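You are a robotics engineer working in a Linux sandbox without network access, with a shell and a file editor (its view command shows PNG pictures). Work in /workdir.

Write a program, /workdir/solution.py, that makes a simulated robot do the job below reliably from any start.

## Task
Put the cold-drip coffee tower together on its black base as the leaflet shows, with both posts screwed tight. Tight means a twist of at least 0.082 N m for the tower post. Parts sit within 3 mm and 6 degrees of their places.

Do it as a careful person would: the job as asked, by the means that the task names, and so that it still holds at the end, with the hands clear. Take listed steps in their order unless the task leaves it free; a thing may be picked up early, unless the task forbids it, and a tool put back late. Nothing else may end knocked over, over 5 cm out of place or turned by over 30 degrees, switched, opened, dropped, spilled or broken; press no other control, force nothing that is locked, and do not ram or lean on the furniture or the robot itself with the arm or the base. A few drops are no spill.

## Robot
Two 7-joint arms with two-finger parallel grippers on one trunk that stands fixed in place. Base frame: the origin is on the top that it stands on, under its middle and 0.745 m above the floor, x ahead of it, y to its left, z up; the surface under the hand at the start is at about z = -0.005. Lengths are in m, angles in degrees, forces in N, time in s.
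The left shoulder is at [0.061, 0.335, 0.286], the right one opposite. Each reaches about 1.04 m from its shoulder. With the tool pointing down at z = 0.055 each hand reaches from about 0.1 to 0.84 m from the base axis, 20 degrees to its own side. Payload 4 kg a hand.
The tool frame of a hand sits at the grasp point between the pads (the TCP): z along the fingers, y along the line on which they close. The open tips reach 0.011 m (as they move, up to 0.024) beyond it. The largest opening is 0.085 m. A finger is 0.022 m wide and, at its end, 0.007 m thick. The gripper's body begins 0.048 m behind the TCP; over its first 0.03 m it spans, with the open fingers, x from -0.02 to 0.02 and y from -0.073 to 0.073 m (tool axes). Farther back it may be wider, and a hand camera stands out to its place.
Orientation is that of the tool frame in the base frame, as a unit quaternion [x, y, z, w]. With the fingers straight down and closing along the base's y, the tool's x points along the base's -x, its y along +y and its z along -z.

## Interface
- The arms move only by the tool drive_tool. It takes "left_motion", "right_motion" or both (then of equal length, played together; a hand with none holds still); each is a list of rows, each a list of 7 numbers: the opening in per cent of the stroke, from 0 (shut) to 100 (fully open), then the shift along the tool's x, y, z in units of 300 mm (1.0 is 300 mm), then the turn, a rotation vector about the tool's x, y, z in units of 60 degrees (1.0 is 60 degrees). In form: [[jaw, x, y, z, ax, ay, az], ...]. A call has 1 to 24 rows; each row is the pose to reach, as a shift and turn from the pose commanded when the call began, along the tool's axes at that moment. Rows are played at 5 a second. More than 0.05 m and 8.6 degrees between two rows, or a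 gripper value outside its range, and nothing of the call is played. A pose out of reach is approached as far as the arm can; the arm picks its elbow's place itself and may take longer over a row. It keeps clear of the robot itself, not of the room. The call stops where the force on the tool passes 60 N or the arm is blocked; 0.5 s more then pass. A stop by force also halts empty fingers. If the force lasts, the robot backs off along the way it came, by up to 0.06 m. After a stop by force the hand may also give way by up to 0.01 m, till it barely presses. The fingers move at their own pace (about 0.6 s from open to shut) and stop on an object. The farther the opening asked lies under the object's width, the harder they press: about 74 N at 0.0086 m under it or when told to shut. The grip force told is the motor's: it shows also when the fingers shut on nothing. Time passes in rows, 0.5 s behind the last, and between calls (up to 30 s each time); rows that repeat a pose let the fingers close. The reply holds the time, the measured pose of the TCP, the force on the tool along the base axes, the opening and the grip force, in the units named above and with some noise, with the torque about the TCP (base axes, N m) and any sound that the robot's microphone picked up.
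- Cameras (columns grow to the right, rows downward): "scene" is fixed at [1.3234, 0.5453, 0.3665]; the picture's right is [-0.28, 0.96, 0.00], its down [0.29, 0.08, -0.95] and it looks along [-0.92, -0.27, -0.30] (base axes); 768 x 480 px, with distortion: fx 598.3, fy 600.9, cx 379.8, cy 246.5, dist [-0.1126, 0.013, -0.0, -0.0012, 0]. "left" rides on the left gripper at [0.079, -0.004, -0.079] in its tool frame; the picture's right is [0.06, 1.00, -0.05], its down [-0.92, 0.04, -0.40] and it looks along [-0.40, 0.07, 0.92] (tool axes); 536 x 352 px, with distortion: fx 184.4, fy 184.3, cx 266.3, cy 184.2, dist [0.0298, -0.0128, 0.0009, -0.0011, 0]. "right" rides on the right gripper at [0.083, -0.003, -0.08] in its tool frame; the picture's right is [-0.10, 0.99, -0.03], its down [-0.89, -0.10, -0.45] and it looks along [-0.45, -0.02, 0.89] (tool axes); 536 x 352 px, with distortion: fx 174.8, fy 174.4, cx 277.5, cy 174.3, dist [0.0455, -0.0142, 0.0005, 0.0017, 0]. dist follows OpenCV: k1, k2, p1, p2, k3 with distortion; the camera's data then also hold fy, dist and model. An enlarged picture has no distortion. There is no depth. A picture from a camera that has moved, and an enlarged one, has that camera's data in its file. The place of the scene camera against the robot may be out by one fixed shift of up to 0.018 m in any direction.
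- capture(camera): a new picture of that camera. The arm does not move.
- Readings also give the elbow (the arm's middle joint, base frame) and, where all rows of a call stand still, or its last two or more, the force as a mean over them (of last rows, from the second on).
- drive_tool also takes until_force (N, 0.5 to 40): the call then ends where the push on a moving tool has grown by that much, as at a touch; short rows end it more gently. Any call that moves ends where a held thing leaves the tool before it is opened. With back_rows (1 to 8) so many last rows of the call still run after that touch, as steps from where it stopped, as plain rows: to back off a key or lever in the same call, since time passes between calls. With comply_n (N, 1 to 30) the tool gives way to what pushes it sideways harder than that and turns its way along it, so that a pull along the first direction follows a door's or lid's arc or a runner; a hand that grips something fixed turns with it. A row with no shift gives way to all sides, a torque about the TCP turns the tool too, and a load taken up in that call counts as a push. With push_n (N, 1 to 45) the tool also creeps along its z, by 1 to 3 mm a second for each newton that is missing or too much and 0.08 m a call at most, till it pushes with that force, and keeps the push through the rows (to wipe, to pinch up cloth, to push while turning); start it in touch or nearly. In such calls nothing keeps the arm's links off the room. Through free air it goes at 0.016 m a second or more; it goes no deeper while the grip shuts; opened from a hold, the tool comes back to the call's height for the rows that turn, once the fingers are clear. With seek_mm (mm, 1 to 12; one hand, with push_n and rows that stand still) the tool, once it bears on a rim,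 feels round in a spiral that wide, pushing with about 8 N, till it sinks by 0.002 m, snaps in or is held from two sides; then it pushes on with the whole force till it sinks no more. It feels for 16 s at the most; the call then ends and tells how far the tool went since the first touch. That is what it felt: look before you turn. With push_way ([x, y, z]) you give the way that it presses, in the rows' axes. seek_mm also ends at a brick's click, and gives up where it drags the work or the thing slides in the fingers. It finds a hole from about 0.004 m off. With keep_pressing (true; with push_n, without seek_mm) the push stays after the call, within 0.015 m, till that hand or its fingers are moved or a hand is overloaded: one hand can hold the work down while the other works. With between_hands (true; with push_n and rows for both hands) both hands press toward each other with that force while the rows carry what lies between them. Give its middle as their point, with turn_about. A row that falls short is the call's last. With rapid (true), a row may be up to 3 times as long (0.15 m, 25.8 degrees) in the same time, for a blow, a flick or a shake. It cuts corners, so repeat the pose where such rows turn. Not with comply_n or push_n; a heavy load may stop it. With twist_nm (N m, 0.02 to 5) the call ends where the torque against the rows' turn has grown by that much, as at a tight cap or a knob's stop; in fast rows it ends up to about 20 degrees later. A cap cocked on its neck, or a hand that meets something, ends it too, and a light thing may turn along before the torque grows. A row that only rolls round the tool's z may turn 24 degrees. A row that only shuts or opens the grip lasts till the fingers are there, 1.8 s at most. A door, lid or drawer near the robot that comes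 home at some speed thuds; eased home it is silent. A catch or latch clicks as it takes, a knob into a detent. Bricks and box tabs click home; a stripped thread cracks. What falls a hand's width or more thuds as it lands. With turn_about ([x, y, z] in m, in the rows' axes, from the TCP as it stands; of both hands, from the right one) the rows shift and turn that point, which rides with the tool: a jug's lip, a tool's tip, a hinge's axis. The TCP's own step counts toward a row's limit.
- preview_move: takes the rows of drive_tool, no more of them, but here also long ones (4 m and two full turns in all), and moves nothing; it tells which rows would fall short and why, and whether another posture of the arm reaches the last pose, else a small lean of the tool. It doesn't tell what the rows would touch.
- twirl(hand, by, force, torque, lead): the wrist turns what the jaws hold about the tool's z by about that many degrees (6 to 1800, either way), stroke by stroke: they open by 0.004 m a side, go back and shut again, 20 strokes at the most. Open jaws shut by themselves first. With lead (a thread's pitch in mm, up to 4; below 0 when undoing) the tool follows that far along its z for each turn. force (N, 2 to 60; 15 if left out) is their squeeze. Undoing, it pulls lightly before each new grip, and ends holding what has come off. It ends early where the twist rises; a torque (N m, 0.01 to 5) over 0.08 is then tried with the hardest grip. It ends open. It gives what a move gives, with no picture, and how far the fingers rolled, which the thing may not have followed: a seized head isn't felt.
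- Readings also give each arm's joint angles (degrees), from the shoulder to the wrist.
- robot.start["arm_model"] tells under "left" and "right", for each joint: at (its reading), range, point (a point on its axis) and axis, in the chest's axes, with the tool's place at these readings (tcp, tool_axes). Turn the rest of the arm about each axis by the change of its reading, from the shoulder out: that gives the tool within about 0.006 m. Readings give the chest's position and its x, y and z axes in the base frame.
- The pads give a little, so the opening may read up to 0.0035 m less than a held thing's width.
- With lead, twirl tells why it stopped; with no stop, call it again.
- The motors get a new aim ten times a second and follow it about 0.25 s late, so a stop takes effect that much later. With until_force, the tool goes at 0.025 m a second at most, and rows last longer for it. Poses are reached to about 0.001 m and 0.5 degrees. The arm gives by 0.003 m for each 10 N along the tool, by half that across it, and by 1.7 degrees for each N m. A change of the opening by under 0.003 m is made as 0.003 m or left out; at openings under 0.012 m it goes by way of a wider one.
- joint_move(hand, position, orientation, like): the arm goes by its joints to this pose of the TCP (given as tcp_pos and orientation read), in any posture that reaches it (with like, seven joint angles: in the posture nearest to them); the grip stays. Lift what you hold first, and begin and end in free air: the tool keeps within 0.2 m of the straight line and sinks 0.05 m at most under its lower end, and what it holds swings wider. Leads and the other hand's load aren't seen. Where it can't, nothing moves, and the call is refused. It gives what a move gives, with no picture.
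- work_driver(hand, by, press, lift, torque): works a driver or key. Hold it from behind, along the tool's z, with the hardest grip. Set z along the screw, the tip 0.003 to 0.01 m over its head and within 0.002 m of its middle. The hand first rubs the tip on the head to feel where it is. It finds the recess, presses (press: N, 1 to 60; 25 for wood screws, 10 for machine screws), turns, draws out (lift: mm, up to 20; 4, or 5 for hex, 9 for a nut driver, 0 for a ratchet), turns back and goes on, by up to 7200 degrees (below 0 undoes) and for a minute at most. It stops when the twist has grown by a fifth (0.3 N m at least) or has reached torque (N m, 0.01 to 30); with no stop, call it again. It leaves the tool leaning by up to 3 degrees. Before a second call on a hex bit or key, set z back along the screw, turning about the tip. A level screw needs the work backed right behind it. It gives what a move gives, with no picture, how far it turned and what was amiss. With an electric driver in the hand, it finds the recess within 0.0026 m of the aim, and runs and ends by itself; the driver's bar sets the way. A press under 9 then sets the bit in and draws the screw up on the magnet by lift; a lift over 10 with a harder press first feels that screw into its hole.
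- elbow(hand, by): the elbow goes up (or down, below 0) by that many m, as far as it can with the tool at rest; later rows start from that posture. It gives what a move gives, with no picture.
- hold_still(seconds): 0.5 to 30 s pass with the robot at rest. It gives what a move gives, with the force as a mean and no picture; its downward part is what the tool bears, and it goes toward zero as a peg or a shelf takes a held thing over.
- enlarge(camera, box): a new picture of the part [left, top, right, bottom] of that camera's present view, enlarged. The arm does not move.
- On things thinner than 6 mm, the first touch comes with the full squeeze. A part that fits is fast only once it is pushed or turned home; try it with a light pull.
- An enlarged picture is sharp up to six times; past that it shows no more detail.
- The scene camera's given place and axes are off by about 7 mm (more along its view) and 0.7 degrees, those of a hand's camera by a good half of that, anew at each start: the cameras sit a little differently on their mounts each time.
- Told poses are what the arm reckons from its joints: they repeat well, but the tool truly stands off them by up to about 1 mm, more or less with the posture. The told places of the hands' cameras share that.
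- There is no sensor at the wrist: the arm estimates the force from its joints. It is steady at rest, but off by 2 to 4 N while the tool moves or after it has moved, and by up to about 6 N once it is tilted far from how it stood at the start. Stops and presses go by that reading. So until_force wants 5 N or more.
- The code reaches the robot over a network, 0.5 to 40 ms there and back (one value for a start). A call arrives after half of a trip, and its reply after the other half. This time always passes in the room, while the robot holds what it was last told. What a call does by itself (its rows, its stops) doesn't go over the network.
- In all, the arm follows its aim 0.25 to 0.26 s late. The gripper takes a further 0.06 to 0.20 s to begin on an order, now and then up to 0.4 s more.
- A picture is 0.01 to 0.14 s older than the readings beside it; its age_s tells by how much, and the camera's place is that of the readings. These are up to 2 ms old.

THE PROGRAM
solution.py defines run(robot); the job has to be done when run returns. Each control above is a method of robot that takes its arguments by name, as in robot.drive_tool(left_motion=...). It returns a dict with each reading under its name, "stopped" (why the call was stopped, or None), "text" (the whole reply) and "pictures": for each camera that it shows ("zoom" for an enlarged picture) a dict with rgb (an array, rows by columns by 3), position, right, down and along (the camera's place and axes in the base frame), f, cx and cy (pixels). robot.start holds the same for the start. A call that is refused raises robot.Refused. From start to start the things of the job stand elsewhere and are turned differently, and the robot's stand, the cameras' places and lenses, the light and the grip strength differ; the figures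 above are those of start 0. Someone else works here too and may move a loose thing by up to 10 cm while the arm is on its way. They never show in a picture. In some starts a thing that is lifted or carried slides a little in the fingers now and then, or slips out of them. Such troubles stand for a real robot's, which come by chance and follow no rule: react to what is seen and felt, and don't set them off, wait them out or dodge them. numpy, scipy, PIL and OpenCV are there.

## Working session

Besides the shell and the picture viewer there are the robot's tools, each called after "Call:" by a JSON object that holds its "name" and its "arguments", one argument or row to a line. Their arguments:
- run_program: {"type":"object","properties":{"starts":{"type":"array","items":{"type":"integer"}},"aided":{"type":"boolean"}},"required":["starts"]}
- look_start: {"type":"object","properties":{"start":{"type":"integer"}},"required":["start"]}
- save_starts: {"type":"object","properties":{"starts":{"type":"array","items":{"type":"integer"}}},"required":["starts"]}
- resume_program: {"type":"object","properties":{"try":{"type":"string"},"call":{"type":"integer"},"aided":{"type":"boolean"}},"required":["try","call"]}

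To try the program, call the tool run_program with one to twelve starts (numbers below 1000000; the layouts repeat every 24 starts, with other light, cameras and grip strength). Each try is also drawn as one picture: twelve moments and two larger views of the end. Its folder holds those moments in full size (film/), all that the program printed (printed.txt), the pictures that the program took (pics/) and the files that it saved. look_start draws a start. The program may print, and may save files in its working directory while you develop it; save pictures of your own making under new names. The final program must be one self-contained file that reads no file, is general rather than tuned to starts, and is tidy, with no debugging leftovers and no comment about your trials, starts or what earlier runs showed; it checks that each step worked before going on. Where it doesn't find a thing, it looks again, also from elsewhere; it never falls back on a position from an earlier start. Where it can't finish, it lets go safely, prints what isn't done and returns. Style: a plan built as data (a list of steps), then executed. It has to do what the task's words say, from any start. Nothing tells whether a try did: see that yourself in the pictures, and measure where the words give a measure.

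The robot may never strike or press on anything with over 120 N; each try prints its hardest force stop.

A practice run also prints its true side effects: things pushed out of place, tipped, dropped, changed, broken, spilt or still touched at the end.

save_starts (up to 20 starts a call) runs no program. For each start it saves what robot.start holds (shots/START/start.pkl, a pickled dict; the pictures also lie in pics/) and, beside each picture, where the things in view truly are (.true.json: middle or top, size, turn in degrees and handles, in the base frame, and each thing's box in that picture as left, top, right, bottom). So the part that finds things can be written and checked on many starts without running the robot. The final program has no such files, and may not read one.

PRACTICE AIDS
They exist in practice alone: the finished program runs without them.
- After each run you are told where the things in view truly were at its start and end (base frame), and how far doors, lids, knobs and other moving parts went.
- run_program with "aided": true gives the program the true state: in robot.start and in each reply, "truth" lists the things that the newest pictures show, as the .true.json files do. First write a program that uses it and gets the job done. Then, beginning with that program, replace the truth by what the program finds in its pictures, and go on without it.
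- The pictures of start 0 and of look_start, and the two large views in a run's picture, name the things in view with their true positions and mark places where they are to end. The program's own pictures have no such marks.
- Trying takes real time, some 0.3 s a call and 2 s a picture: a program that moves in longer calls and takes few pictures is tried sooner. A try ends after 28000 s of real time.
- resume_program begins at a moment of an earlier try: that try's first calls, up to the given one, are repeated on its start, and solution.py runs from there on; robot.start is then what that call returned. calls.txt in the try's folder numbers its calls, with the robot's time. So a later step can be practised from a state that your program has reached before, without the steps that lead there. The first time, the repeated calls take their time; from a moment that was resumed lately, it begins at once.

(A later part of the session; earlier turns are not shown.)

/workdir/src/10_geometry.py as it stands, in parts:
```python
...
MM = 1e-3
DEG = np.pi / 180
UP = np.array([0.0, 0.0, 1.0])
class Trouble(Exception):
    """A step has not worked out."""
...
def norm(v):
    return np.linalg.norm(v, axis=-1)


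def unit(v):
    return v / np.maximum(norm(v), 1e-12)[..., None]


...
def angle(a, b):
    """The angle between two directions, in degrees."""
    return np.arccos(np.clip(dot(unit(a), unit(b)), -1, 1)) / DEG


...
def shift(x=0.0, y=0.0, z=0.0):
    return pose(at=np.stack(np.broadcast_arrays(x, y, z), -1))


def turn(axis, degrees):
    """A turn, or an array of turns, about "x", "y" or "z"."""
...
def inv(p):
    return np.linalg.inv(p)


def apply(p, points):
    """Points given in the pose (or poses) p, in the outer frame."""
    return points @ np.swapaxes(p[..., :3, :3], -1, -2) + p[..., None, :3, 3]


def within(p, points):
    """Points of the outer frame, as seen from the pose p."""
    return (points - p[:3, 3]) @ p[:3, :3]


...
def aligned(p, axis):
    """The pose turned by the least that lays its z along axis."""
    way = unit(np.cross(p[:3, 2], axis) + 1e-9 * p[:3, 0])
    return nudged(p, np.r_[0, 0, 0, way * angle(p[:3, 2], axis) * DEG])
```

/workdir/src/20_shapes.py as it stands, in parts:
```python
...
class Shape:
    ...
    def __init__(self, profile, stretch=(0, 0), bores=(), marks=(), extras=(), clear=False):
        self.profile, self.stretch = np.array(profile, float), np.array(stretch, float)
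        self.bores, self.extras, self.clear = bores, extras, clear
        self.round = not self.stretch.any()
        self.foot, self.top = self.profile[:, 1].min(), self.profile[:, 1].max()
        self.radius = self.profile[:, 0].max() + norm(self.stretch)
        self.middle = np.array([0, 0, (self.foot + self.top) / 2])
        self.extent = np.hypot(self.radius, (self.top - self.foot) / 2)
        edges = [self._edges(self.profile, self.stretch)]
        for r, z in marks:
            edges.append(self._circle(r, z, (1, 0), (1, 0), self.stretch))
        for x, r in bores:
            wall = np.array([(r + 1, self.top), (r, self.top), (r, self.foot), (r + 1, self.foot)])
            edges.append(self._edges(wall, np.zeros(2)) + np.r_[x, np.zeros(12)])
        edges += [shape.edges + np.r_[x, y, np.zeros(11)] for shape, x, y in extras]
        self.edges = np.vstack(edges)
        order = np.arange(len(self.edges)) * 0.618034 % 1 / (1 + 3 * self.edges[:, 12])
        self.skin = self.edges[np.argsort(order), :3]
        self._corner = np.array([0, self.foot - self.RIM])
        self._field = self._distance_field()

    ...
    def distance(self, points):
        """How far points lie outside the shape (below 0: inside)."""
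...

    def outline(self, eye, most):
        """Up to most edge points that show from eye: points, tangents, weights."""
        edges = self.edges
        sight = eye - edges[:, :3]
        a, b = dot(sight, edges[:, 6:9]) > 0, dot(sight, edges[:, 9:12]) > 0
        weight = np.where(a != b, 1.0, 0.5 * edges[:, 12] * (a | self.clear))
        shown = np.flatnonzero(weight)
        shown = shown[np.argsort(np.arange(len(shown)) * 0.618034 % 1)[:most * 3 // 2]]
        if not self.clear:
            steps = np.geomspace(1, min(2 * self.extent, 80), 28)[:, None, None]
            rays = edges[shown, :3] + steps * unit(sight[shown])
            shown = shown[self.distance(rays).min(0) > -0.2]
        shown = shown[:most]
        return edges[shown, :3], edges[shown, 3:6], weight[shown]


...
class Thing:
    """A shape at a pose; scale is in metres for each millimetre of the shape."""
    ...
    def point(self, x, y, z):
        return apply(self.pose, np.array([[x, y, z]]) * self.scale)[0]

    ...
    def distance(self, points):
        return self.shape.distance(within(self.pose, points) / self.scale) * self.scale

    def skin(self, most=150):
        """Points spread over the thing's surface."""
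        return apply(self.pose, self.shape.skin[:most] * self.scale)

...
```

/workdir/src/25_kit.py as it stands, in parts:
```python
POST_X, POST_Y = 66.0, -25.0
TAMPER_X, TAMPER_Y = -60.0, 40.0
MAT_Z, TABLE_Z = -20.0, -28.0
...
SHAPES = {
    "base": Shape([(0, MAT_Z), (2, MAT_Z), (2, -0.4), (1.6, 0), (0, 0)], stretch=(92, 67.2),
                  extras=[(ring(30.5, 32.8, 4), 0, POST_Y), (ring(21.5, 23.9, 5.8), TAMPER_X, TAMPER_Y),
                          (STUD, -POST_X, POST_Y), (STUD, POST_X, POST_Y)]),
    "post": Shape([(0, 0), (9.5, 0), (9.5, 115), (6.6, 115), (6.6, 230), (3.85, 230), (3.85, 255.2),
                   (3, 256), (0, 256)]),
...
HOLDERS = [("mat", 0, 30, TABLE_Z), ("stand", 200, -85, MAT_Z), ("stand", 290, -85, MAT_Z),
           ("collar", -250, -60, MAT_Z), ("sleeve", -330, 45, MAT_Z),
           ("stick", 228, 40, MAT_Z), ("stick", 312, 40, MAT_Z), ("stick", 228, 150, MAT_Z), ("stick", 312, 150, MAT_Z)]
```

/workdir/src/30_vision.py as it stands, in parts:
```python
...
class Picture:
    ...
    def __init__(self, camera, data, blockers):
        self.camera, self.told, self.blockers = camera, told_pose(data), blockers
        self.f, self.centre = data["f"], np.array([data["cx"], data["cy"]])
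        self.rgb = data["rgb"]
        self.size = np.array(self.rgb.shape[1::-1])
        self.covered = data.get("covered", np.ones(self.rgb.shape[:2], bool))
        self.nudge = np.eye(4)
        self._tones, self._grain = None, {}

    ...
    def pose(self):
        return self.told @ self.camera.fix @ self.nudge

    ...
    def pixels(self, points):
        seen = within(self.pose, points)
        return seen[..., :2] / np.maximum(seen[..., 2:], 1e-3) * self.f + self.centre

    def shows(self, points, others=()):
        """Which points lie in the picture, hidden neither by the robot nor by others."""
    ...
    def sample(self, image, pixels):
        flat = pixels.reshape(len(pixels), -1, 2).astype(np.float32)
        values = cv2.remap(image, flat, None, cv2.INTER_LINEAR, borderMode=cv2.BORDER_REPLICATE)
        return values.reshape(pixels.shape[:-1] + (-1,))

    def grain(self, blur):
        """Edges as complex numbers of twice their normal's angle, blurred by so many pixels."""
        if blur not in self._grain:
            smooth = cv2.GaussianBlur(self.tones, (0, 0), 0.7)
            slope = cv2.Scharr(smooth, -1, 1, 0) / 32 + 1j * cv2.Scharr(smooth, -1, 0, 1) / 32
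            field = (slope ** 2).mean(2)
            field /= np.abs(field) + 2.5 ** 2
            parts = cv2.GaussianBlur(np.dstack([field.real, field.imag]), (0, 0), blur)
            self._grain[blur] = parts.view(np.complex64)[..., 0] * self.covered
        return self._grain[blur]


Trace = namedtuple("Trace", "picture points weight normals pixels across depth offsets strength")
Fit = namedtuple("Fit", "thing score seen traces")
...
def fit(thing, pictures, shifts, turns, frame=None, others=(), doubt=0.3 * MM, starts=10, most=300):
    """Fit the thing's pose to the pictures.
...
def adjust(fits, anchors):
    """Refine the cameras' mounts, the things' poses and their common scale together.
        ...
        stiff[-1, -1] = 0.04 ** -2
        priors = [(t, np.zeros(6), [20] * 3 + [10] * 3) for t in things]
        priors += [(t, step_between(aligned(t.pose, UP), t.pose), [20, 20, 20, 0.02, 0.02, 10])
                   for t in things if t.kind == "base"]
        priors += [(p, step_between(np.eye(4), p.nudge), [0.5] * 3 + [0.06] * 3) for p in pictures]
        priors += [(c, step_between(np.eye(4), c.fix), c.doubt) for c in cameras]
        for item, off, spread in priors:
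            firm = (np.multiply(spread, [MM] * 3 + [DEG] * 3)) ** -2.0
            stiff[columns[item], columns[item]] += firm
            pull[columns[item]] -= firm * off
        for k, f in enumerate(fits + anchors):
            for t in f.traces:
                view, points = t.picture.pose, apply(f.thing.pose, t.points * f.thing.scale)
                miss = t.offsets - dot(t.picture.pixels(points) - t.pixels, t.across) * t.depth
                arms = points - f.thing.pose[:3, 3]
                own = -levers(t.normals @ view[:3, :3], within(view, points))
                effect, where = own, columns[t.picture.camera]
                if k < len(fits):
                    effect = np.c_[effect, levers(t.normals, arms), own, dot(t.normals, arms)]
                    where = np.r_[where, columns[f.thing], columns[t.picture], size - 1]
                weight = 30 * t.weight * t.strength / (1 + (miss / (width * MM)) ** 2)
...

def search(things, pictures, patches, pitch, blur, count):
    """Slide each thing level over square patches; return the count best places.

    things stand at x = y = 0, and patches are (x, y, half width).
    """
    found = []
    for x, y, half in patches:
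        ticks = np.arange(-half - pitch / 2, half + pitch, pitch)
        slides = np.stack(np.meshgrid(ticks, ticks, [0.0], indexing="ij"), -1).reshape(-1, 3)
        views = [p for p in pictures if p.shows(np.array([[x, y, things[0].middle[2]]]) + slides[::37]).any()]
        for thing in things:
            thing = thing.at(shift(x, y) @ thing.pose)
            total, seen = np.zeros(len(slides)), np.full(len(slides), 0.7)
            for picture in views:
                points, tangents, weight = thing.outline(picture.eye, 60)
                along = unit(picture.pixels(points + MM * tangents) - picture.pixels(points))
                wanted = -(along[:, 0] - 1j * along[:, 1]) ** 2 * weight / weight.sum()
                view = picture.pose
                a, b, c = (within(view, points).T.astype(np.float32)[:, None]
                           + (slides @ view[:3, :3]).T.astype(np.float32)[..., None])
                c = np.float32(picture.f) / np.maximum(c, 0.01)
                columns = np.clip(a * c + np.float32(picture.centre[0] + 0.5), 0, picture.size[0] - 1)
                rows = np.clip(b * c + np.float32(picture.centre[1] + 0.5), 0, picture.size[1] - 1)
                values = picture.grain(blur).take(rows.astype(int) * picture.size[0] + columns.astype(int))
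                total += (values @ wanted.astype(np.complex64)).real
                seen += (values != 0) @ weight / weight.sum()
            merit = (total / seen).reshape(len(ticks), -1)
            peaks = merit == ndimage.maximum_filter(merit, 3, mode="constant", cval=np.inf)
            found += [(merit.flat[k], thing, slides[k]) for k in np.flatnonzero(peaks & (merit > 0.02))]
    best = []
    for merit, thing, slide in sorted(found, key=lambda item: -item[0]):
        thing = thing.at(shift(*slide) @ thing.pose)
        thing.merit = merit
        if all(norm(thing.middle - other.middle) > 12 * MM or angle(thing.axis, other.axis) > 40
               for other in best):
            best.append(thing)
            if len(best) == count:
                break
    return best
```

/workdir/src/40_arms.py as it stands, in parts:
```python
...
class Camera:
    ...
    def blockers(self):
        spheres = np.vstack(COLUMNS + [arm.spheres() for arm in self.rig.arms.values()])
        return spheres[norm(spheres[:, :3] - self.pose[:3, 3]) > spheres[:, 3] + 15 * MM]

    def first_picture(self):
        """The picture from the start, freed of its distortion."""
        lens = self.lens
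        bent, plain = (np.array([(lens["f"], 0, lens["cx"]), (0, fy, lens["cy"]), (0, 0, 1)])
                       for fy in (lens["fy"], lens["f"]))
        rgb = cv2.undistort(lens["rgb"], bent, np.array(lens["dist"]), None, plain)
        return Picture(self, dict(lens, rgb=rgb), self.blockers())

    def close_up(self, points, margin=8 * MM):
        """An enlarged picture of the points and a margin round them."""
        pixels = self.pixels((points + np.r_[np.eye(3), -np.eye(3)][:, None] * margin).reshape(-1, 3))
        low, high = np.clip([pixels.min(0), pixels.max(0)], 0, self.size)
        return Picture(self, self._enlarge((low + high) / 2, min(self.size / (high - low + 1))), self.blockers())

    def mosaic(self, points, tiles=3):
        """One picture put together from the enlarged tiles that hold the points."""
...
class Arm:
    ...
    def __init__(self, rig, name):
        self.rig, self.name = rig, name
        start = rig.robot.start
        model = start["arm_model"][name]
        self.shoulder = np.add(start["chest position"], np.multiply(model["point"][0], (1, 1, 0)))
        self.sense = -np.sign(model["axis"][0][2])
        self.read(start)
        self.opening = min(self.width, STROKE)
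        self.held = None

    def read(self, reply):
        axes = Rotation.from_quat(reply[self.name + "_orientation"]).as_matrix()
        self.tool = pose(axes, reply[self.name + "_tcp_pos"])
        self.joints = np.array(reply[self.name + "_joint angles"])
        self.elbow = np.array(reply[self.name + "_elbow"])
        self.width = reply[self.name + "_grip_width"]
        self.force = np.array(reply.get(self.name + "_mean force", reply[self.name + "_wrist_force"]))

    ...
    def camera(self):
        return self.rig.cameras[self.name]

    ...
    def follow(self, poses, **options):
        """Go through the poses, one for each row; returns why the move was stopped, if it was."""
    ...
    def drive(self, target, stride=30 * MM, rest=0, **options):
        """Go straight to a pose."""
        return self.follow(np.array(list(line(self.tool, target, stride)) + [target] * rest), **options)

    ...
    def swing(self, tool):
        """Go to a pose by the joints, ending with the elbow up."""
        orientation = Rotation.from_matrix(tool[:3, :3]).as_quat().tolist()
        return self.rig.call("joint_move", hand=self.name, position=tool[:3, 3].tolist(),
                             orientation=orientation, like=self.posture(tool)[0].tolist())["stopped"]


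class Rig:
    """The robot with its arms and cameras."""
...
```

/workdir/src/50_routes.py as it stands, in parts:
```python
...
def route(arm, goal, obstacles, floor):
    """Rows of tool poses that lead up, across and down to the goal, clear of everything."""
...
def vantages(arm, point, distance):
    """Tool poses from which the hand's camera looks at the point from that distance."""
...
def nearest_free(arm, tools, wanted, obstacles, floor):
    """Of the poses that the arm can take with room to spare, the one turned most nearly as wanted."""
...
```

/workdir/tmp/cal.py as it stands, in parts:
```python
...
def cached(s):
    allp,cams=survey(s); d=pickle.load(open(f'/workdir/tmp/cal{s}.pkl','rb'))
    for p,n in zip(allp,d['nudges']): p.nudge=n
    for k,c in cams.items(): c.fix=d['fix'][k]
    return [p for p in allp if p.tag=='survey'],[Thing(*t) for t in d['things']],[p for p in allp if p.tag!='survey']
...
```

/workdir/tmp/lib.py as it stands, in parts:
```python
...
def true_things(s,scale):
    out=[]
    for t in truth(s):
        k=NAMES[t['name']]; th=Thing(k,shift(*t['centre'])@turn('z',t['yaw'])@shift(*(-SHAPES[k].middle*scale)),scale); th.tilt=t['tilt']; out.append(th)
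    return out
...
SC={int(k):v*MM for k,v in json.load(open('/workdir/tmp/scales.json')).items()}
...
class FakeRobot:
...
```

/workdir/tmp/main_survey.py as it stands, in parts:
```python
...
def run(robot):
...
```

```bash
cd /workdir && python - <<'E'
p='/workdir/src/30_vision.py'; s=open(p).read()
a=s.index('    def grain(self'); b=s.index('Trace = namedtuple')
s=s[:a]+'''    def grain(self, blur, known):
        """Edges that no known thing explains, blurred, as complex numbers of twice their normal's angle."""
        smooth = cv2.GaussianBlur(self.tones, (0, 0), 0.7)
        slope = cv2.Scharr(smooth, -1, 1, 0) / 32 + 1j * cv2.Scharr(smooth, -1, 0, 1) / 32
        field = (slope ** 2).mean(2)
        free = np.ones(field.shape, np.uint8)
        for thing in known:
            points, tangents, _ = thing.outline(self.eye, 3000)
            dashes = self.pixels(points[:, None] + tangents[:, None] * [[-MM], [MM]])
            cv2.polylines(free, list(np.round(dashes[self.shows(points)]).astype(np.int32)), False, 0, 4)
        field *= free / (np.abs(field) + 2.5 ** 2)
        parts = cv2.GaussianBlur(np.dstack([field.real, field.imag]), (0, 0), blur)
        return parts.view(np.complex64)[..., 0] * self.covered


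'''+s[b:]
s=s.replace("self._tones, self._grain = None, {}","self._tones = None")
s=s.replace('''def search(things, pictures, patches, pitch, blur, count):
    """Slide each thing level over square patches; return the count best places.

    things stand at x = y = 0, and patches are (x, y, half width).
    """''','''def colour(found):
    """The logarithm of a fitted thing's median colour."""
    colours = []
    for t in found.traces:
        middle = t.picture.pixels(found.thing.middle)
        spots = middle + (t.pixels - middle) * np.array([0.3, 0.55, 0.75, 0.88])[:, None, None]
        colours.append(np.median(t.picture.sample(t.picture.rgb, spots), axis=(0, 1)))
    return np.log(np.median(colours, axis=0) + 4)


def grains(pictures, middle, blur, known=()):
    """The unexplained edges of each picture, blurred by that length at the middle."""
    return {p: p.grain(max(1.5, blur * p.f / norm(p.eye - middle)), known) for p in pictures}


def search(things, edges, patches, pitch, count):
    """Slide each thing level over square patches; return the count best places.

    things stand at x = y = 0, edges are from grains, and patches are (x, y, half width).
    """''')
s=s.replace("views = [p for p in pictures if p.shows(np.array([[x","views = [p for p in edges if p.shows(np.array([[x").replace("picture.grain(blur).take","edges[picture].take")
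s=s.replace("        thing.merit = merit\n","").replace("    for merit, thing, slide in sorted(","    for _, thing, slide in sorted(")
open(p,'w').write(s)
p='/workdir/src/25_kit.py'; s=open(p).read().rstrip()
s+='''
# Brightness and redness of each part, as logarithms against the mat.
LOOKS = {"post": (-0.93, 0.37), "cork pad": (0.11, 0.38), "tamper": (-1.2, 0.55), "carafe": (-0.8, 0.45),
         "funnel": (-1.9, 0.38), "dark shelf": (-0.86, 0.49), "cup": (-0.2, 0.1), "basket": (-0.4, 0.15),
         "spreader": (0.3, 0.16), "pale shelf": (0.19, 0.28), "valve": (-1.1, 0.36), "knob": (-1.0, 0.6),
         "flask": (-0.3, 0.1), "lid": (-0.97, 0.51)}


'''
open(p,'w').write(s)
p='/workdir/src/20_shapes.py'; s=open(p).read()
s=s.replace('''    def outline(self, eye, most):
        """Up to''','''    def rests(self):
        """(tilt about x, height of the origin) of each way to lie on level ground, upright first."""
        half = self.profile + (self.stretch[1], 0)
        hull = cv2.convexHull(np.vstack([half, half * (-1, 1)]).astype(np.float32))[:, 0].astype(float)
        sides = np.roll(hull, -1, axis=0) - hull
        ways = [(np.arctan2(side[1], side[0]) / DEG, abs(unit(side) @ (corner[::-1] * (1, -1))))
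                for corner, side in zip(hull, sides) if side[1] >= 0 and norm(side) > 12.5]
        return sorted(ways)

    def outline(self, eye, most):
        """Up to''')
open(p,'w').write(s)
E
cat > src/60_bench.py <<'E'
# ------------------------------------------------------------------- bench

# Each hand's survey: the place looked at along and across the base, and the tool's two leans and roll.
SURVEY = {
    "left": [(-0.05, 0.04, 0, 0, 90), (0, 0.02, 0, 0, -90), (0.25, 0.03, -10, -20, -90), (-0.25, 0.03, 0, 15, -90)],
    "right": [(0.28, 0.05, 10, 0, 90), (0.05, 0, 0, 0, 180), (-0.08, 0, 0, 0, 0), (-0.25, 0.06, 30, 5, 90)],
}
CEILING = 0.28


def grid(xs, ys, zs):
    return np.stack(np.meshgrid(xs, ys, zs), -1).reshape(-1, 3)


def best_of(fits):
    return max(fits, key=lambda found: found.score * min(1, found.seen / 0.2))


class Bench:
    """What is known of the bench, and the ways to look at it and to move over it."""

    def __init__(self, rig):
        self.rig, self.floor = rig, CEILING
        self.fixed, self.loose, self.built = [], [], {}
        self.base = self.mat_colour = None

    def things(self, but=None):
        return [thing for thing in self.fixed + self.loose + list(self.built.values()) if thing is not but]

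    def near(self, thing, but=None):
        """The things that may hide this one."""
        return [other for other in self.things(but or thing) if other.kind not in ("mat", "stick", "leaflet")
                and norm(other.middle - thing.middle) < 0.15 + other.extent]

    def travel(self, arm, goal):
        stopped = arm.follow(route(arm, goal, self.things(), self.floor))
        if stopped:
            raise Trouble(f"the move was stopped: {stopped}")

    def park(self, arm):
        if norm(arm.tool[:3, 3] - arm.home[:3, 3]) > 0.02:
            self.travel(arm, arm.home)

    def aim(self, arm, point, distance, wanted):
        """Bring the hand's camera to look at a point, if it can get there."""
        goal = nearest_free(arm, vantages(arm, point, distance), wanted, self.things(), self.floor)
        if goal is not None:
            self.travel(arm, goal)
        return goal is not None

    def area(self, pitch):
        """Points over the mat and the table round it."""
        points = grid(np.arange(0.05, 1.0, pitch), np.arange(-0.65, 0.7, pitch), self.base.pose[2, 3])
        u, v, _ = within(self.base.pose, points).T
        return points[(abs(u) < 0.47 + pitch / 2) & (abs(v - 0.03) < 0.26 + pitch / 2)]

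    def holders(self, base):
        return [Thing(kind, base.pose @ shift(*np.multiply(at, base.scale)), base.scale) for kind, *at in HOLDERS]

    def guess_base(self, pictures):
        """The base, roughly, from pictures of cameras that are not yet calibrated."""
        guesses = [Thing("base", shift(z=0.025) @ turn("z", yaw), 0.96 * MM) for yaw in range(0, 180, 6)]
        patches = [(x, y, 0.2) for x in (0.3, 0.7) for y in (-0.2, 0.2)]
        places = search(guesses, grains(pictures, (0.5, 0, 0), 3 * MM), patches, 8 * MM, 12)
        slack = dict(shifts=(6, 6, 6), turns=(0, 0, 3), doubt=5 * MM)
        rough = best_of(fit(place.at(place.pose @ turn("z", flip)), pictures, **slack)
                        for place in places for flip in (0, 180)).thing
        found = best_of(fit(Thing("base", rough.pose @ turn("z", flip), scale * MM), pictures, **slack)
                        for flip in (0, 180) for scale in (0.9, 0.93, 0.96, 0.99, 1.02))
        mat = fit(self.holders(found.thing)[0], pictures, (3, 3, 3), (0, 0, 1), doubt=5 * MM)
        return found.thing if found.score > 0.4 and mat.score > 0.12 else None

    def find_base(self, pictures):
        table = grid(np.arange(0.1, 0.9, 0.04), np.arange(-0.4, 0.4, 0.04), 0.02)
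        self.base = self.guess_base(pictures)
        for arm in self.rig.arms.values():
            if self.base is None and self.aim(arm, (0.45, 0.3 * arm.shoulder[1], 0.02), 0.46, arm.home):
                pictures = pictures + [arm.camera.mosaic(table)]
                self.park(arm)
                self.base = self.guess_base(pictures)
        if self.base is None:
            raise Trouble("the black base is not to be seen")

    def calibrate(self, pictures, things, anchors, doubts):
        """Fit the base and the things, then the cameras to them, with less doubt each round."""
        things = [self.base] + things
        for doubt in doubts:
            fits = [fit(thing, pictures, [1 + doubt] * 3, (0, 0, 0 if thing.shape.round else 0.3 + doubt / 2),
                        others=self.near(thing, but=known), doubt=doubt * MM)
                    for thing, known in zip(things, things)]
            adjust([found for found in fits if found.score > 0.35 or found is fits[0]], anchors)
            for thing, found in zip(things, fits):
                thing.pose, thing.scale = found.thing.pose, fits[0].thing.scale

    def anchor(self, picture):
        """The fit of a hand's open fingers in a picture of its own camera."""
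        pads = Thing("pads", picture.told @ inv(picture.camera.mount) @ shift(y=0.28 * MM), MM)
        picture.blockers = picture.blockers[:0]
        found = best_of(fit(pads.at(pads.pose @ shift(x * MM, 0, z * MM)), [picture], (1, 1, 1.5), (0.1, 0.1, 0.2),
                            doubt=0.02 * MM, starts=20) for x in (-2, 0, 2) for z in (-6, -3, 0, 3, 6))
        return [found._replace(thing=pads)] if found.score > 0.6 else []

    def survey(self):
        """Look over the whole bench with all cameras."""
        rig, pictures, fingers = self.rig, [], []
        first = [camera.first_picture() for camera in rig.cameras.values()]
        for arm in rig.arms.values():
            arm.drive(shift(z=max(0, CEILING + 0.08 - arm.tool[2, 3])) @ arm.tool)
        for arm in rig.arms.values():
            arm.swing(arm.home)
        room = grid(np.arange(0.1, 0.85, 0.04), np.arange(-0.42, 0.47, 0.04), (0, 0.12, 0.25))
        pictures.append(rig.cameras["scene"].mosaic(room))
        self.find_base(first[:2] + pictures)
        for arm in rig.arms.values():
            for u, v, side, ahead, roll in SURVEY[arm.name]:
                wanted = self.base.pose @ turn("x", side) @ turn("y", ahead) @ turn("z", roll) @ turn("x", 180)
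                if self.aim(arm, apply(self.base.pose, np.array([[u, v, 0]]))[0], 0.44, wanted):
                    if pictures[-1].camera is not arm.camera:
                        fingers.append(arm.camera.close_up(apply(arm.tool, SHAPES["pads"].points * MM)))
                    pictures.append(arm.camera.mosaic(self.area(0.02)))
            self.park(arm)
        self.study(pictures, fingers)

    def study(self, pictures, fingers):
        """Calibrate the cameras and find everything in the survey's pictures."""
        self.calibrate(pictures, [], [], (5, 1.5))
        anchors = [found for picture in fingers for found in self.anchor(picture)]
        self.calibrate(pictures, self.holders(self.base)[:5], anchors, (1.5, 0.7))
        self.fixed = [self.base] + self.holders(self.base)
        self.floor = self.base.point(0, 0, TABLE_Z)[2]
        self.mat_colour = colour(fit(self.fixed[1], pictures, (1, 1, 1), (0, 0, 0)))
        self.fixed.append(self.find_leaflet(pictures))
        self.locate([step.kind for step in PLAN], pictures, self.area(0.14))
        self.calibrate(pictures, self.holders(self.base)[:5] + self.loose, anchors, (0.5, 0.3))
        self.fixed[1:-1] = self.holders(self.base)
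        self.loose = [self.settled(thing) for thing in self.loose]

    def level(self, z):
        """A pose at x = y = 0, turned like the base and z of its millimetres over it."""
        return pose(self.base.pose[:3, :3], (0, 0, self.base.point(0, 0, z)[2]))

    def find_leaflet(self, pictures):
        scale, foot = self.base.scale, self.base.point(0, -210, 0)
        guesses = [Thing("leaflet", self.level(TABLE_Z) @ turn("z", yaw) @ turn("x", -60) @ shift(y=-150 * scale), scale)
                   for yaw in range(-20, 21, 2)]
        edges = grains(pictures, foot, 2.5 * MM)
        places = search(guesses, edges, [(*foot[:2], 0.13)], 5 * MM, 2)
        return best_of(fit(place, pictures, (4, 4, 1), (1, 0, 1), frame=pose(self.base.pose[:3, :3], place.middle))
                       for place in places).thing

    def guesses(self, kind, upright):
        """The ways in which a part may stand, or else lean or lie, at x = y = 0."""
        shape, scale = SHAPES[kind], self.base.scale
        if upright and shape.round:
            ways = [(0, 0, z) for z in (MAT_Z, TABLE_Z)]
        elif upright:
            ways = [(yaw, 0, MAT_Z + 12) for yaw in range(0, 180, 6)]
        elif shape.round:
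            ways = [(0, 0, 0)] + [(yaw, 15, MAT_Z) for yaw in range(0, 360, 45)]
            ways += [(yaw, tilt, MAT_Z - 3 + height) for tilt, height in shape.rests()[1:]
                     for yaw in np.arange(0, 360 if tilt < 179 else 1, min(20, 900 / shape.extent))]
        else:
            ways = [(yaw, 0, z) for yaw in range(0, 180, 6) for z in (MAT_Z, 3)]
        things = [Thing(kind, self.level(z) @ turn("z", yaw) @ turn("x", tilt), scale) for yaw, tilt, z in ways]
        return [thing.at(shift(*-thing.middle[:2]) @ thing.pose) for thing in things]

    def rating(self, found):
        """About 1 for a true find, by its outline and its colour."""
        if found.seen < 0.25:
            return 0.0
        tint = colour(found) - self.mat_colour
        off = np.abs(np.array([tint.mean(), tint[0] - tint[1]]) - LOOKS[found.thing.kind]) / (0.35, 0.15)
        usual = 0.53 if found.thing.shape.clear else 0.68
        return found.score / usual - min(0.1 * np.maximum(off - 1, 0).sum(), 0.4) - 0.1 / (1 + 2 * found.seen)

    def overlaps(self, thing, depth):
        """Whether the thing would stand deeper than that in a known one, or round it."""
        for other in self.things():
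            if other.kind not in ("mat", "stick") and norm(other.middle - thing.middle) < other.extent + thing.extent:
                inside = min(other.distance(thing.skin()).min(), thing.distance(other.skin()).min()) < -depth
                apart = norm(other.middle - thing.middle) / min(other.extent, thing.extent)
                if inside or (other.kind in LOOKS and other.shape.round and apart < 1 and other.kind != "post"):
                    return True
        return False

    def refined(self, thing, pictures, but=None):
        """Fit a rough guess again and again while that helps."""
        found, others = Fit(thing, 0.0, 0.0, []), self.near(thing, but)
        lean = min(5, 150 / thing.shape.extent)
        turns = (lean, lean, 0 if thing.shape.round else 2)
        for _ in range(3):
            frame = pose(found.thing.pose[:3, :3], found.thing.middle)
            again = fit(found.thing, pictures, (2.5, 2.5, 2.5), turns, frame, others, starts=6, most=150)
            gain, found = again.score - found.score, best_of([again, found])
            if gain < 0.03 or found.score < 0.27:
                break
        return found

    def settled(self, thing):
        """The thing set plumb, if it is so within what the cameras can tell."""
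        if angle(thing.axis, UP) > 90 / thing.shape.extent:
            return thing
        plumb = thing.at(aligned(thing.pose, UP))
        return plumb.at(shift(*thing.middle - plumb.middle) @ plumb.pose)

    def locate(self, kinds, pictures, spots):
        """Add parts of these kinds, found round the spots, to the loose things; return the kinds left."""
        kinds, rated = list(kinds), []
        patches = [(x, y, 0.07) for x, y, _ in spots]
        for upright, least in ((True, 0.8), (True, 0.8), (False, 0.58)):
            if not kinds:
                break
            edges = grains(pictures, spots.mean(0), (2 if upright else 3) * MM, self.things())
            for kind in dict.fromkeys(kinds):
                pitch = (4 if upright and SHAPES[kind].round else 7) * MM
                places = search(self.guesses(kind, upright), edges, patches, pitch, 20)
                places = [place for place in places if not self.overlaps(place, 6 * MM)][:3 + 2 * kinds.count(kind)]
                fits = [self.refined(place, pictures) for place in places]
                rated += [(self.rating(found), found.thing) for found in fits]
            for rating, thing in sorted(rated, key=lambda item: -item[0]):
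                if rating > least and thing.kind in kinds and not self.overlaps(thing, 3 * MM):
                    kinds.remove(thing.kind)
                    self.loose.append(thing)
                    note("found", thing.kind, rating, upright)
        return kinds


E
python - <<'E'
p='/workdir/src/40_arms.py'; s=open(p).read()
s=s.replace('''        self.read(start)
''','''        side = np.sign(self.shoulder[1])
        self.home = shift(0.27, 0.62 * side, 0.4) @ turn("z", -120 * side) @ turn("y", 180)
        self.read(start)
''')
open(p,'w').write(s)
p='/workdir/src/60_bench.py'; s=open(p).read()
s=s.replace('''others=self.near(thing, but=known), doubt=doubt * MM)
                    for thing, known in zip(things, things)]''','''others=self.near(thing), doubt=doubt * MM) for thing in things]''')
open(p,'w').write(s)
E
cat > src/27_plan.py <<'E'
# -------------------------------------------------------------------- plan

# A part of this kind goes to (x, y, z) of the base, on the named part; its guide is entry deep.
Step = namedtuple("Step", "name kind x y z entry on")
PLAN = [
    Step("first post", "post", -POST_X, POST_Y, 0, 14.3, "base"),
    Step("second post", "post", POST_X, POST_Y, 0, 14.3, "base"),
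    Step("cork pad", "cork pad", 0, POST_Y, 0, 4, "base"),
    Step("tamper", "tamper", TAMPER_X, TAMPER_Y, 0, 6, "base"),
    Step("carafe", "carafe", 0, POST_Y, 14, 2, "cork pad"),
    Step("funnel", "funnel", 0, POST_Y, 74, 8, "carafe"),
    Step("dark shelf", "dark shelf", 0, POST_Y, 115, 141, "posts"),
    Step("cup", "cup", 0, POST_Y, 107.7, 15.3, "dark shelf"),
    Step("basket", "basket", 0, POST_Y, 133.7, 40, "cup"),
    Step("spreader", "spreader", 0, POST_Y, 177.7, 8, "basket"),
    Step("pale shelf", "pale shelf", 0, POST_Y, 230, 26, "posts"),
    Step("valve", "valve", 0, POST_Y, 208.5, 29.5, "pale shelf"),
    Step("first knob", "knob", -POST_X, POST_Y, 238, 18, "first post"),
    Step("second knob", "knob", POST_X, POST_Y, 238, 18, "second post"),
    Step("flask", "flask", 0, POST_Y, 241.5, 17, "valve"),
    Step("lid", "lid", 0, POST_Y, 318.5, 8, "flask"),
]


E
cat >> tmp/lib.py <<'E'
QUIET=[False]
def note(*a):
    if not QUIET[0]: print(*[('%.2f'%x if isinstance(x,(float,np.floating)) else x) for x in a])
E
cat > tmp/study.py <<'E'
from cal import *
import lib
def studied(s):
    allp,cams=survey(s); pics=[p for p in allp if p.tag=='survey']; F={}
    for p in allp:
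        if p.tag=='pads' and np.allclose((p.d['tool']@p.d['mount']),p.told,atol=2e-3): F.setdefault(p.camera,p)
    rig=Rig(FakeRobot(s)); B=Bench(rig); t0=time.time(); L=[]; lib.note=lambda *a:L.append(a)
    B.base=B.guess_base([c.first_picture() for c in rig.cameras.values()][:2]+pics[-1:]); t1=time.time()
    B.study(pics,list(F.values())); T=true_things(s,B.base.scale); bad=[]
    for t in T:
        n=min([o for o in B.loose if o.kind==t.kind],key=lambda o:norm(o.middle-t.middle),default=None)
        if n is None: bad.append('MISSING '+t.kind)
        elif norm(n.middle-t.middle)>2.5*MM or abs(angle(n.axis,UP)-t.tilt)>2.5: bad.append('%s off %.1f tilt %.0f/%d'%(t.kind,norm(n.middle-t.middle)/MM,angle(n.axis,UP),t.tilt))
    print(s,'%.0f+%.0fs'%(t1-t0,time.time()-t1),'scale %.4f'%(B.base.scale/SC[s]),bad,['%s %.2f'%a[1:3] for a in L if a[2]<0.83 or not a[3]],flush=True)
    pickle.dump(dict(fixed=[(t.kind,t.pose,t.scale) for t in B.fixed],loose=[(t.kind,t.pose,t.scale) for t in B.loose],floor=B.floor),open(f'/workdir/tmp/bench{s}.pkl','wb'))
if __name__=='__main__':
    for s in sys.argv[1:]: studied(int(s))
E
python -c "
import sys; sys.path.insert(0,'tmp')
from lib import *
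for k in LOOKS: print(k,np.round(SHAPES[k].rests()).tolist(),end='; ')"
(python tmp/study.py 0 3 15 18 20 > tmp/o0 2>&1 & python tmp/study.py 2 10 17 19 22 > tmp/o1 2>&1; wait); echo; cat tmp/o0 tmp/o1
```

```text
post [[0.0, 0.0], [90.0, 10.0], [91.0, 12.0], [96.0, 32.0]]; cork pad [[0.0, 0.0], [180.0, 14.0]]; tamper [[0.0, 0.0], [98.0, 21.0], [180.0, 56.0]]; carafe [[0.0, 0.0], [90.0, 27.0], [180.0, 68.0]]; funnel [[0.0, 0.0], [180.0, 20.0]]; dark shelf [[0.0, 0.0], [180.0, 8.0]]; cup [[0.0, 0.0], [54.0, 13.0], [90.0, 27.0], [180.0, 66.0]]; basket [[0.0, 0.0], [83.0, 23.0], [180.0, 52.0]]; spreader [[0.0, 0.0], [180.0, 18.0]]; pale shelf [[0.0, 0.0], [180.0, 8.0]]; valve [[56.0, 1.0], [90.0, 21.0], [180.0, 50.0]]; knob [[0.0, 0.0], [90.0, 11.0]]; flask [[0.0, 0.0], [44.0, 7.0], [90.0, 28.0], [180.0, 85.0]]; lid [[0.0, 0.0], [140.0, 28.0], [180.0, 31.0]]; 
0 5+44s scale 1.0024 [] []
3 4+57s scale 1.0037 [] ['lid 0.93']
15 5+76s scale 1.0011 ['post off 65.1 tilt 0/0'] ['cup 0.80', 'tamper 0.74', 'basket 0.72']
18 5+55s scale 1.0025 [] ['spreader 1.01']
20 4+71s scale 1.0041 [] ['basket 0.87', 'lid 0.77']
2 5+51s scale 1.0124 ['cup off 4.3 tilt 0/0', 'tamper off 3.6 tilt 0/0', 'cork pad off 3.2 tilt 170/11', 'dark shelf off 4.3 tilt 0/0', 'valve off 4.2 tilt 0/0', 'basket off 4.4 tilt 0/0', 'lid off 4.0 tilt 0/0', 'funnel off 3.8 tilt 0/0', 'pale shelf off 4.2 tilt 0/0', 'knob off 4.9 tilt 0/0', 'knob off 3.6 tilt 0/0', 'carafe off 4.9 tilt 0/0', 'post off 4.0 tilt 0/0', 'post off 4.8 tilt 0/0', 'flask off 3.7 tilt 0/0', 'spreader off 4.5 tilt 0/0'] ['knob 0.82', 'cork pad 0.79']
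10 4+50s scale 1.0030 [] []
17 4+101s scale 1.0033 ['cork pad off 455.7 tilt 18/14', 'funnel off 25.8 tilt 7/20', 'flask off 217.9 tilt 6/0'] ['cup 0.81', 'cork pad 0.82', 'basket 0.80', 'dark shelf 0.78', 'knob 0.77', 'knob 0.77', 'flask 0.74', 'spreader 0.72', 'valve 0.68', 'funnel 0.59']
19 5+60s scale 1.0053 ['post off 111.2 tilt 0/0'] ['valve 0.89']
22 5+55s scale 1.0000 [] ['knob 0.82']
```

```bash
cd /workdir && python - <<'E'
p='/workdir/src/60_bench.py'; s=open(p).read()
s=s.replace('''                apart = norm(other.middle - thing.middle) / min(other.extent, thing.extent)
                if inside or (other.kind in LOOKS and other.shape.round and apart < 1 and other.kind != "post"):
''','''                apart = norm(other.middle - thing.middle) / thing.scale
                if inside or (other.kind in LOOKS and apart < max(other.shape.girth, thing.shape.girth) + 4):
''')
s=s.replace("for tilt, height in shape.rests()[1:]","for tilt, height in shape.rests()")
open(p,'w').write(s)
p='/workdir/src/20_shapes.py'; s=open(p).read()
s=s.replace("        self.middle = np.array([0, 0, (self","        self.girth = self.profile[:, 0].max() + self.stretch[1]\n        self.middle = np.array([0, 0, (self")
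s=s.replace('of each way to lie on level ground, upright first."""','of each way to lie on level ground."""').replace("        return sorted(ways)","        return list({round(tilt / 15): (tilt, height) for tilt, height in ways if tilt > 30}.values())")
open(p,'w').write(s)
E
cat > tmp/t.py <<'E'
from study import *
s=2
allp,cams=survey(s); pics=[p for p in allp if p.tag=='survey']
rig=Rig(FakeRobot(s)); B=Bench(rig)
B.base=B.guess_base([c.first_picture() for c in rig.cameras.values()][:2]+pics[-1:]); print(B.base.scale/SC[s],B.base.pose[:3,3]*1000)
for d in (5,3,1.5,1.5,1,1):
    B.calibrate(pics,[],[],(d,)); f=fit(B.base,pics,(1,1,1),(0,0,1)); print(B.base.scale/SC[s],B.base.pose[:3,3]*1000,f.score,np.array([t.strength.mean() for t in f.traces]),[six(c.fix) for c in cams.values()][:2])
import cProfile,pstats
cProfile.run('studied(10)','/tmp/prof'); pstats.Stats('/tmp/prof').sort_stats('cumtime').print_stats(22)
E
python tmp/t.py | cut -c1-220 | grep -v '^$' | head -34
```

```text
1.0224071594099644 [454.53 -60.85  17.5 ]
1.0184458881316896 [451.22 -55.55  16.93] 0.5798521258675005 [0.29 0.8  0.73 0.69 0.37 0.35 0.68 0.7  0.61] [array([ 1.39,  0.09,  2.02,  0.26, -0.3 ,  0.23]), array([ 1.55, -0.94,  4.47, -0.05, -0.07,  0.2 ])]
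1.0162755805044061 [449.2  -57.22  20.42] 0.6452910955873279 [0.66 0.82 0.78 0.68 0.33 0.61 0.65 0.69 0.62] [array([ 2.54, -0.37, -0.56,  0.41, -0.39,  0.14]), array([ 4.24,  1.23,  2.37, -0.06, -0.27,  0.12])]
1.01728768884467 [449.09 -57.31  19.96] 0.6473070843290317 [0.68 0.81 0.78 0.69 0.33 0.61 0.63 0.69 0.62] [array([ 2.86, -0.67, -0.63,  0.42, -0.42,  0.15]), array([ 4.98,  1.21,  2.34, -0.07, -0.34,  0.11])]
1.0181651451252942 [449.09 -57.36  19.43] 0.6481579602222851 [0.68 0.81 0.78 0.69 0.35 0.61 0.63 0.69 0.63] [array([ 3.04, -0.77, -0.51,  0.42, -0.44,  0.15]), array([ 5.04,  1.24,  2.46, -0.07, -0.36,  0.11])]
1.0182966703457692 [449.14 -57.35  19.33] 0.6499816269002305 [0.68 0.81 0.78 0.7  0.35 0.61 0.63 0.69 0.63] [array([ 3.07, -0.75, -0.45,  0.43, -0.45,  0.15]), array([ 5.11,  1.16,  2.46, -0.07, -0.37,  0.12])]
1.0183342623547817 [449.17 -57.33  19.27] 0.651083043279231 [0.67 0.81 0.78 0.7  0.35 0.61 0.64 0.69 0.63] [array([ 3.06, -0.73, -0.41,  0.43, -0.45,  0.15]), array([ 5.26,  1.18,  2.49, -0.07, -0.38,  0.13])]
10 5+55s scale 1.0030 [] []
Mon Jan  4 13:22:07 2027    /tmp/prof
         8947113 function calls (8942648 primitive calls) in 60.091 seconds
   Ordered by: cumulative time
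   List reduced from 437 to 22 due to restriction <22>
   ncalls  tottime  percall  cumtime  percall filename:lineno(function)
        1    0.000    0.000   60.091   60.091 {built-in method builtins.exec}
        1    0.002    0.002   60.091   60.091 <string>:1(<module>)
        1    0.001    0.001   60.089   60.089 /workdir/tmp/study.py:3(studied)
        1    0.003    0.003   55.064   55.064 /workdir/src/60_bench.py:123(study)
        1    0.016    0.016   44.351   44.351 /workdir/src/60_bench.py:205(locate)
       17   15.883    0.934   35.253    2.074 /workdir/src/30_vision.py:243(search)
      276    0.051    0.000   20.296    0.074 /workdir/src/30_vision.py:159(fit)
    26767    0.194    0.000   12.539    0.000 /workdir/src/20_shapes.py:173(outline)
    26707    2.309    0.000   12.004    0.000 /workdir/src/20_shapes.py:98(outline)
     4590    0.015    0.000   11.047    0.002 /workdir/src/30_vision.py:172(<genexpr>)
     4041    1.472    0.000   11.032    0.003 /workdir/src/30_vision.py:77(trace)
       79    0.004    0.000    9.508    0.120 /workdir/src/60_bench.py:185(refined)
      546    1.542    0.003    9.049    0.017 /workdir/src/30_vision.py:113(match)
        3    0.002    0.001    7.956    2.652 /workdir/src/60_bench.py:84(calibrate)
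   318367    7.196    0.000    7.196    0.000 {method 'reduce' of 'numpy.ufunc' objects}
29971/25991    5.995    0.000    6.344    0.000 /workdir/src/20_shapes.py:75(distance)
    25856    5.045    0.000    5.045    0.000 {method 'take' of 'numpy.ndarray' objects}
        1    0.002    0.002    4.802    4.802 /workdir/src/60_bench.py:60(guess_base)
     1092    0.101    0.000    4.698    0.004 /workdir/src/30_vision.py:138(ranked)
2127/1665    0.003    0.000    3.420    0.002 {built-in method builtins.max}
      155    0.000    0.000    3.419    0.022 /workdir/src/60_bench.py:15(best_of)
```

```bash
cd /workdir && python - <<'E'
p='/workdir/src/60_bench.py'; s=open(p).read()
s=s.replace('''        self.calibrate(pictures, [], [], (5, 1.5))
        anchors = [found for picture in fingers for found in self.anchor(picture)]
        self.calibrate(pictures, self.holders(self.base)[:5], anchors, (1.5, 0.7))
''','''        anchors = [found for picture in fingers for found in self.anchor(picture)]
        adjust([], anchors)
        self.calibrate(pictures, [], anchors, (5, 2.5))
        for doubt in (2, 1.2, 0.7):
            self.calibrate(pictures, self.holders(self.base)[:5], anchors, [doubt])
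''')
s=s.replace('''        found = best_of(fit(pads.at(pads.pose @ shift(x * MM, 0, z * MM)), [picture], (1, 1, 1.5), (0.1, 0.1, 0.2),
                            doubt=0.02 * MM, starts=20) for x in (-2, 0, 2) for z in (-6, -3, 0, 3, 6))
''','''        starts = grid((-3, 0, 3), (-2, 2), (-3, 0, 3)) * MM
        found = best_of(fit(pads.at(pads.pose @ shift(*start)), [picture], (2, 2, 2), (0.3, 0.3, 0.3),
                            doubt=0.02 * MM, starts=20) for start in starts)
''')
open(p,'w').write(s)
p='/workdir/src/30_vision.py'; s=open(p).read()
s=s.replace('''            for t in f.traces:
                view, points''','''            for t in (t for t in f.traces if t.strength.mean() > 0.7 * f.score):
                view, points''')
s=s.replace('''            stiff[columns[item], columns[item]] += firm''','''            if item in pictures:
                firm /= 1 + firm @ off ** 2 / 12
            stiff[columns[item], columns[item]] += firm''')
# cheaper search: only the best few views of each patch
s=s.replace('''        views = [p for p in edges if p.shows(np.array([[x, y, things[0].middle[2]]]) + slides[::37]).any()]
''','''        probes = np.array([x, y, things[0].middle[2]]) + slides[::len(ticks) + 3]
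        views = [p for p in edges if p.shows(probes).mean() > 0.25]
''').replace("thing.outline(picture.eye, 60)","thing.outline(picture.eye, 48)")
open(p,'w').write(s)
E
cat > tmp/t.py <<'E'
from study import *
for s in SV[int(sys.argv[1])::2]:
    allp,cams=survey(s); pics=[p for p in allp if p.tag=='survey']; F={}
    for p in allp:
        if p.tag=='pads' and np.allclose((p.d['tool']@p.d['mount']),p.told,atol=2e-3): F.setdefault(p.camera,p)
    rig=Rig(FakeRobot(s)); B=Bench(rig)
    B.base=B.guess_base([c.first_picture() for c in rig.cameras.values()][:2]+pics[-1:]); o=[B.base.scale/SC[s]]
    A=[a for p in F.values() for a in B.anchor(p)]; adjust([],A)
    for d in (5,2.5,2,1.2,.7):
        B.calibrate(pics,B.holders(B.base)[:5] if d<2.4 else [],A,(d,)); o.append(B.base.scale/SC[s])
    print(s,np.array([a.score for a in A]),(np.array(o)-1)*100,B.base.pose[:3,3]*1000-cached(s)[1][0].pose[:3,3]*1000,np.abs([six(p.nudge) for p in pics]).max(0))
E
(python tmp/t.py 0 > tmp/o0 2>&1 & python tmp/t.py 1 > tmp/o1 2>&1; wait); cat tmp/o0 tmp/o1
```

```text
0 [0.86 0.82] [0.34 0.12 0.16 0.17 0.21 0.2 ] [ 0.07  0.01 -0.21] [0.16 0.23 0.31 0.03 0.02 0.02]
3 [0.87 0.84] [1.14 0.52 0.41 0.46 0.46 0.45] [ 0.03 -0.02 -0.46] [0.3  0.24 0.47 0.02 0.03 0.02]
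15 [0.84 0.86] [2.   0.39 0.14 0.13 0.16 0.16] [-0.03 -0.01  0.03] [0.31 0.37 0.41 0.04 0.04 0.04]
18 [0.87 0.81] [0.5  0.19 0.26 0.25 0.26 0.26] [-0.02  0.02  0.06] [0.34 0.27 0.22 0.05 0.03 0.05]
20 [0.82 0.79] [0.84 0.38 0.33 0.36 0.31 0.31] [0.06 0.02 0.03] [0.46 0.36 0.51 0.05 0.06 0.03]
2 [0.86 0.8 ] [2.24 0.87 0.59 0.58 0.62 0.63] [ 0.02  0.16 -0.64] [0.45 0.52 0.68 0.04 0.06 0.02]
10 [0.86 0.85] [2.34 0.77 0.55 0.34 0.34 0.34] [ 0.   -0.01  0.05] [0.15 0.29 0.19 0.01 0.02 0.02]
17 [0.75 0.82] [1.63 0.27 0.37 0.36 0.38 0.37] [-0.55  0.48 -0.9 ] [0.63 0.45 0.59 0.05 0.05 0.04]
19 [0.87 0.67] [-2.86  0.07  0.72  0.59  0.58  0.57] [ 0.04  0.09 -0.37] [0.38 0.13 0.5  0.03 0.04 0.03]
22 [0.83] [-5.61 -2.87 -1.37  0.27  0.31  0.32] [-0.01  0.06 -0.87] [0.43 0.45 0.25 0.06 0.05 0.02]
```

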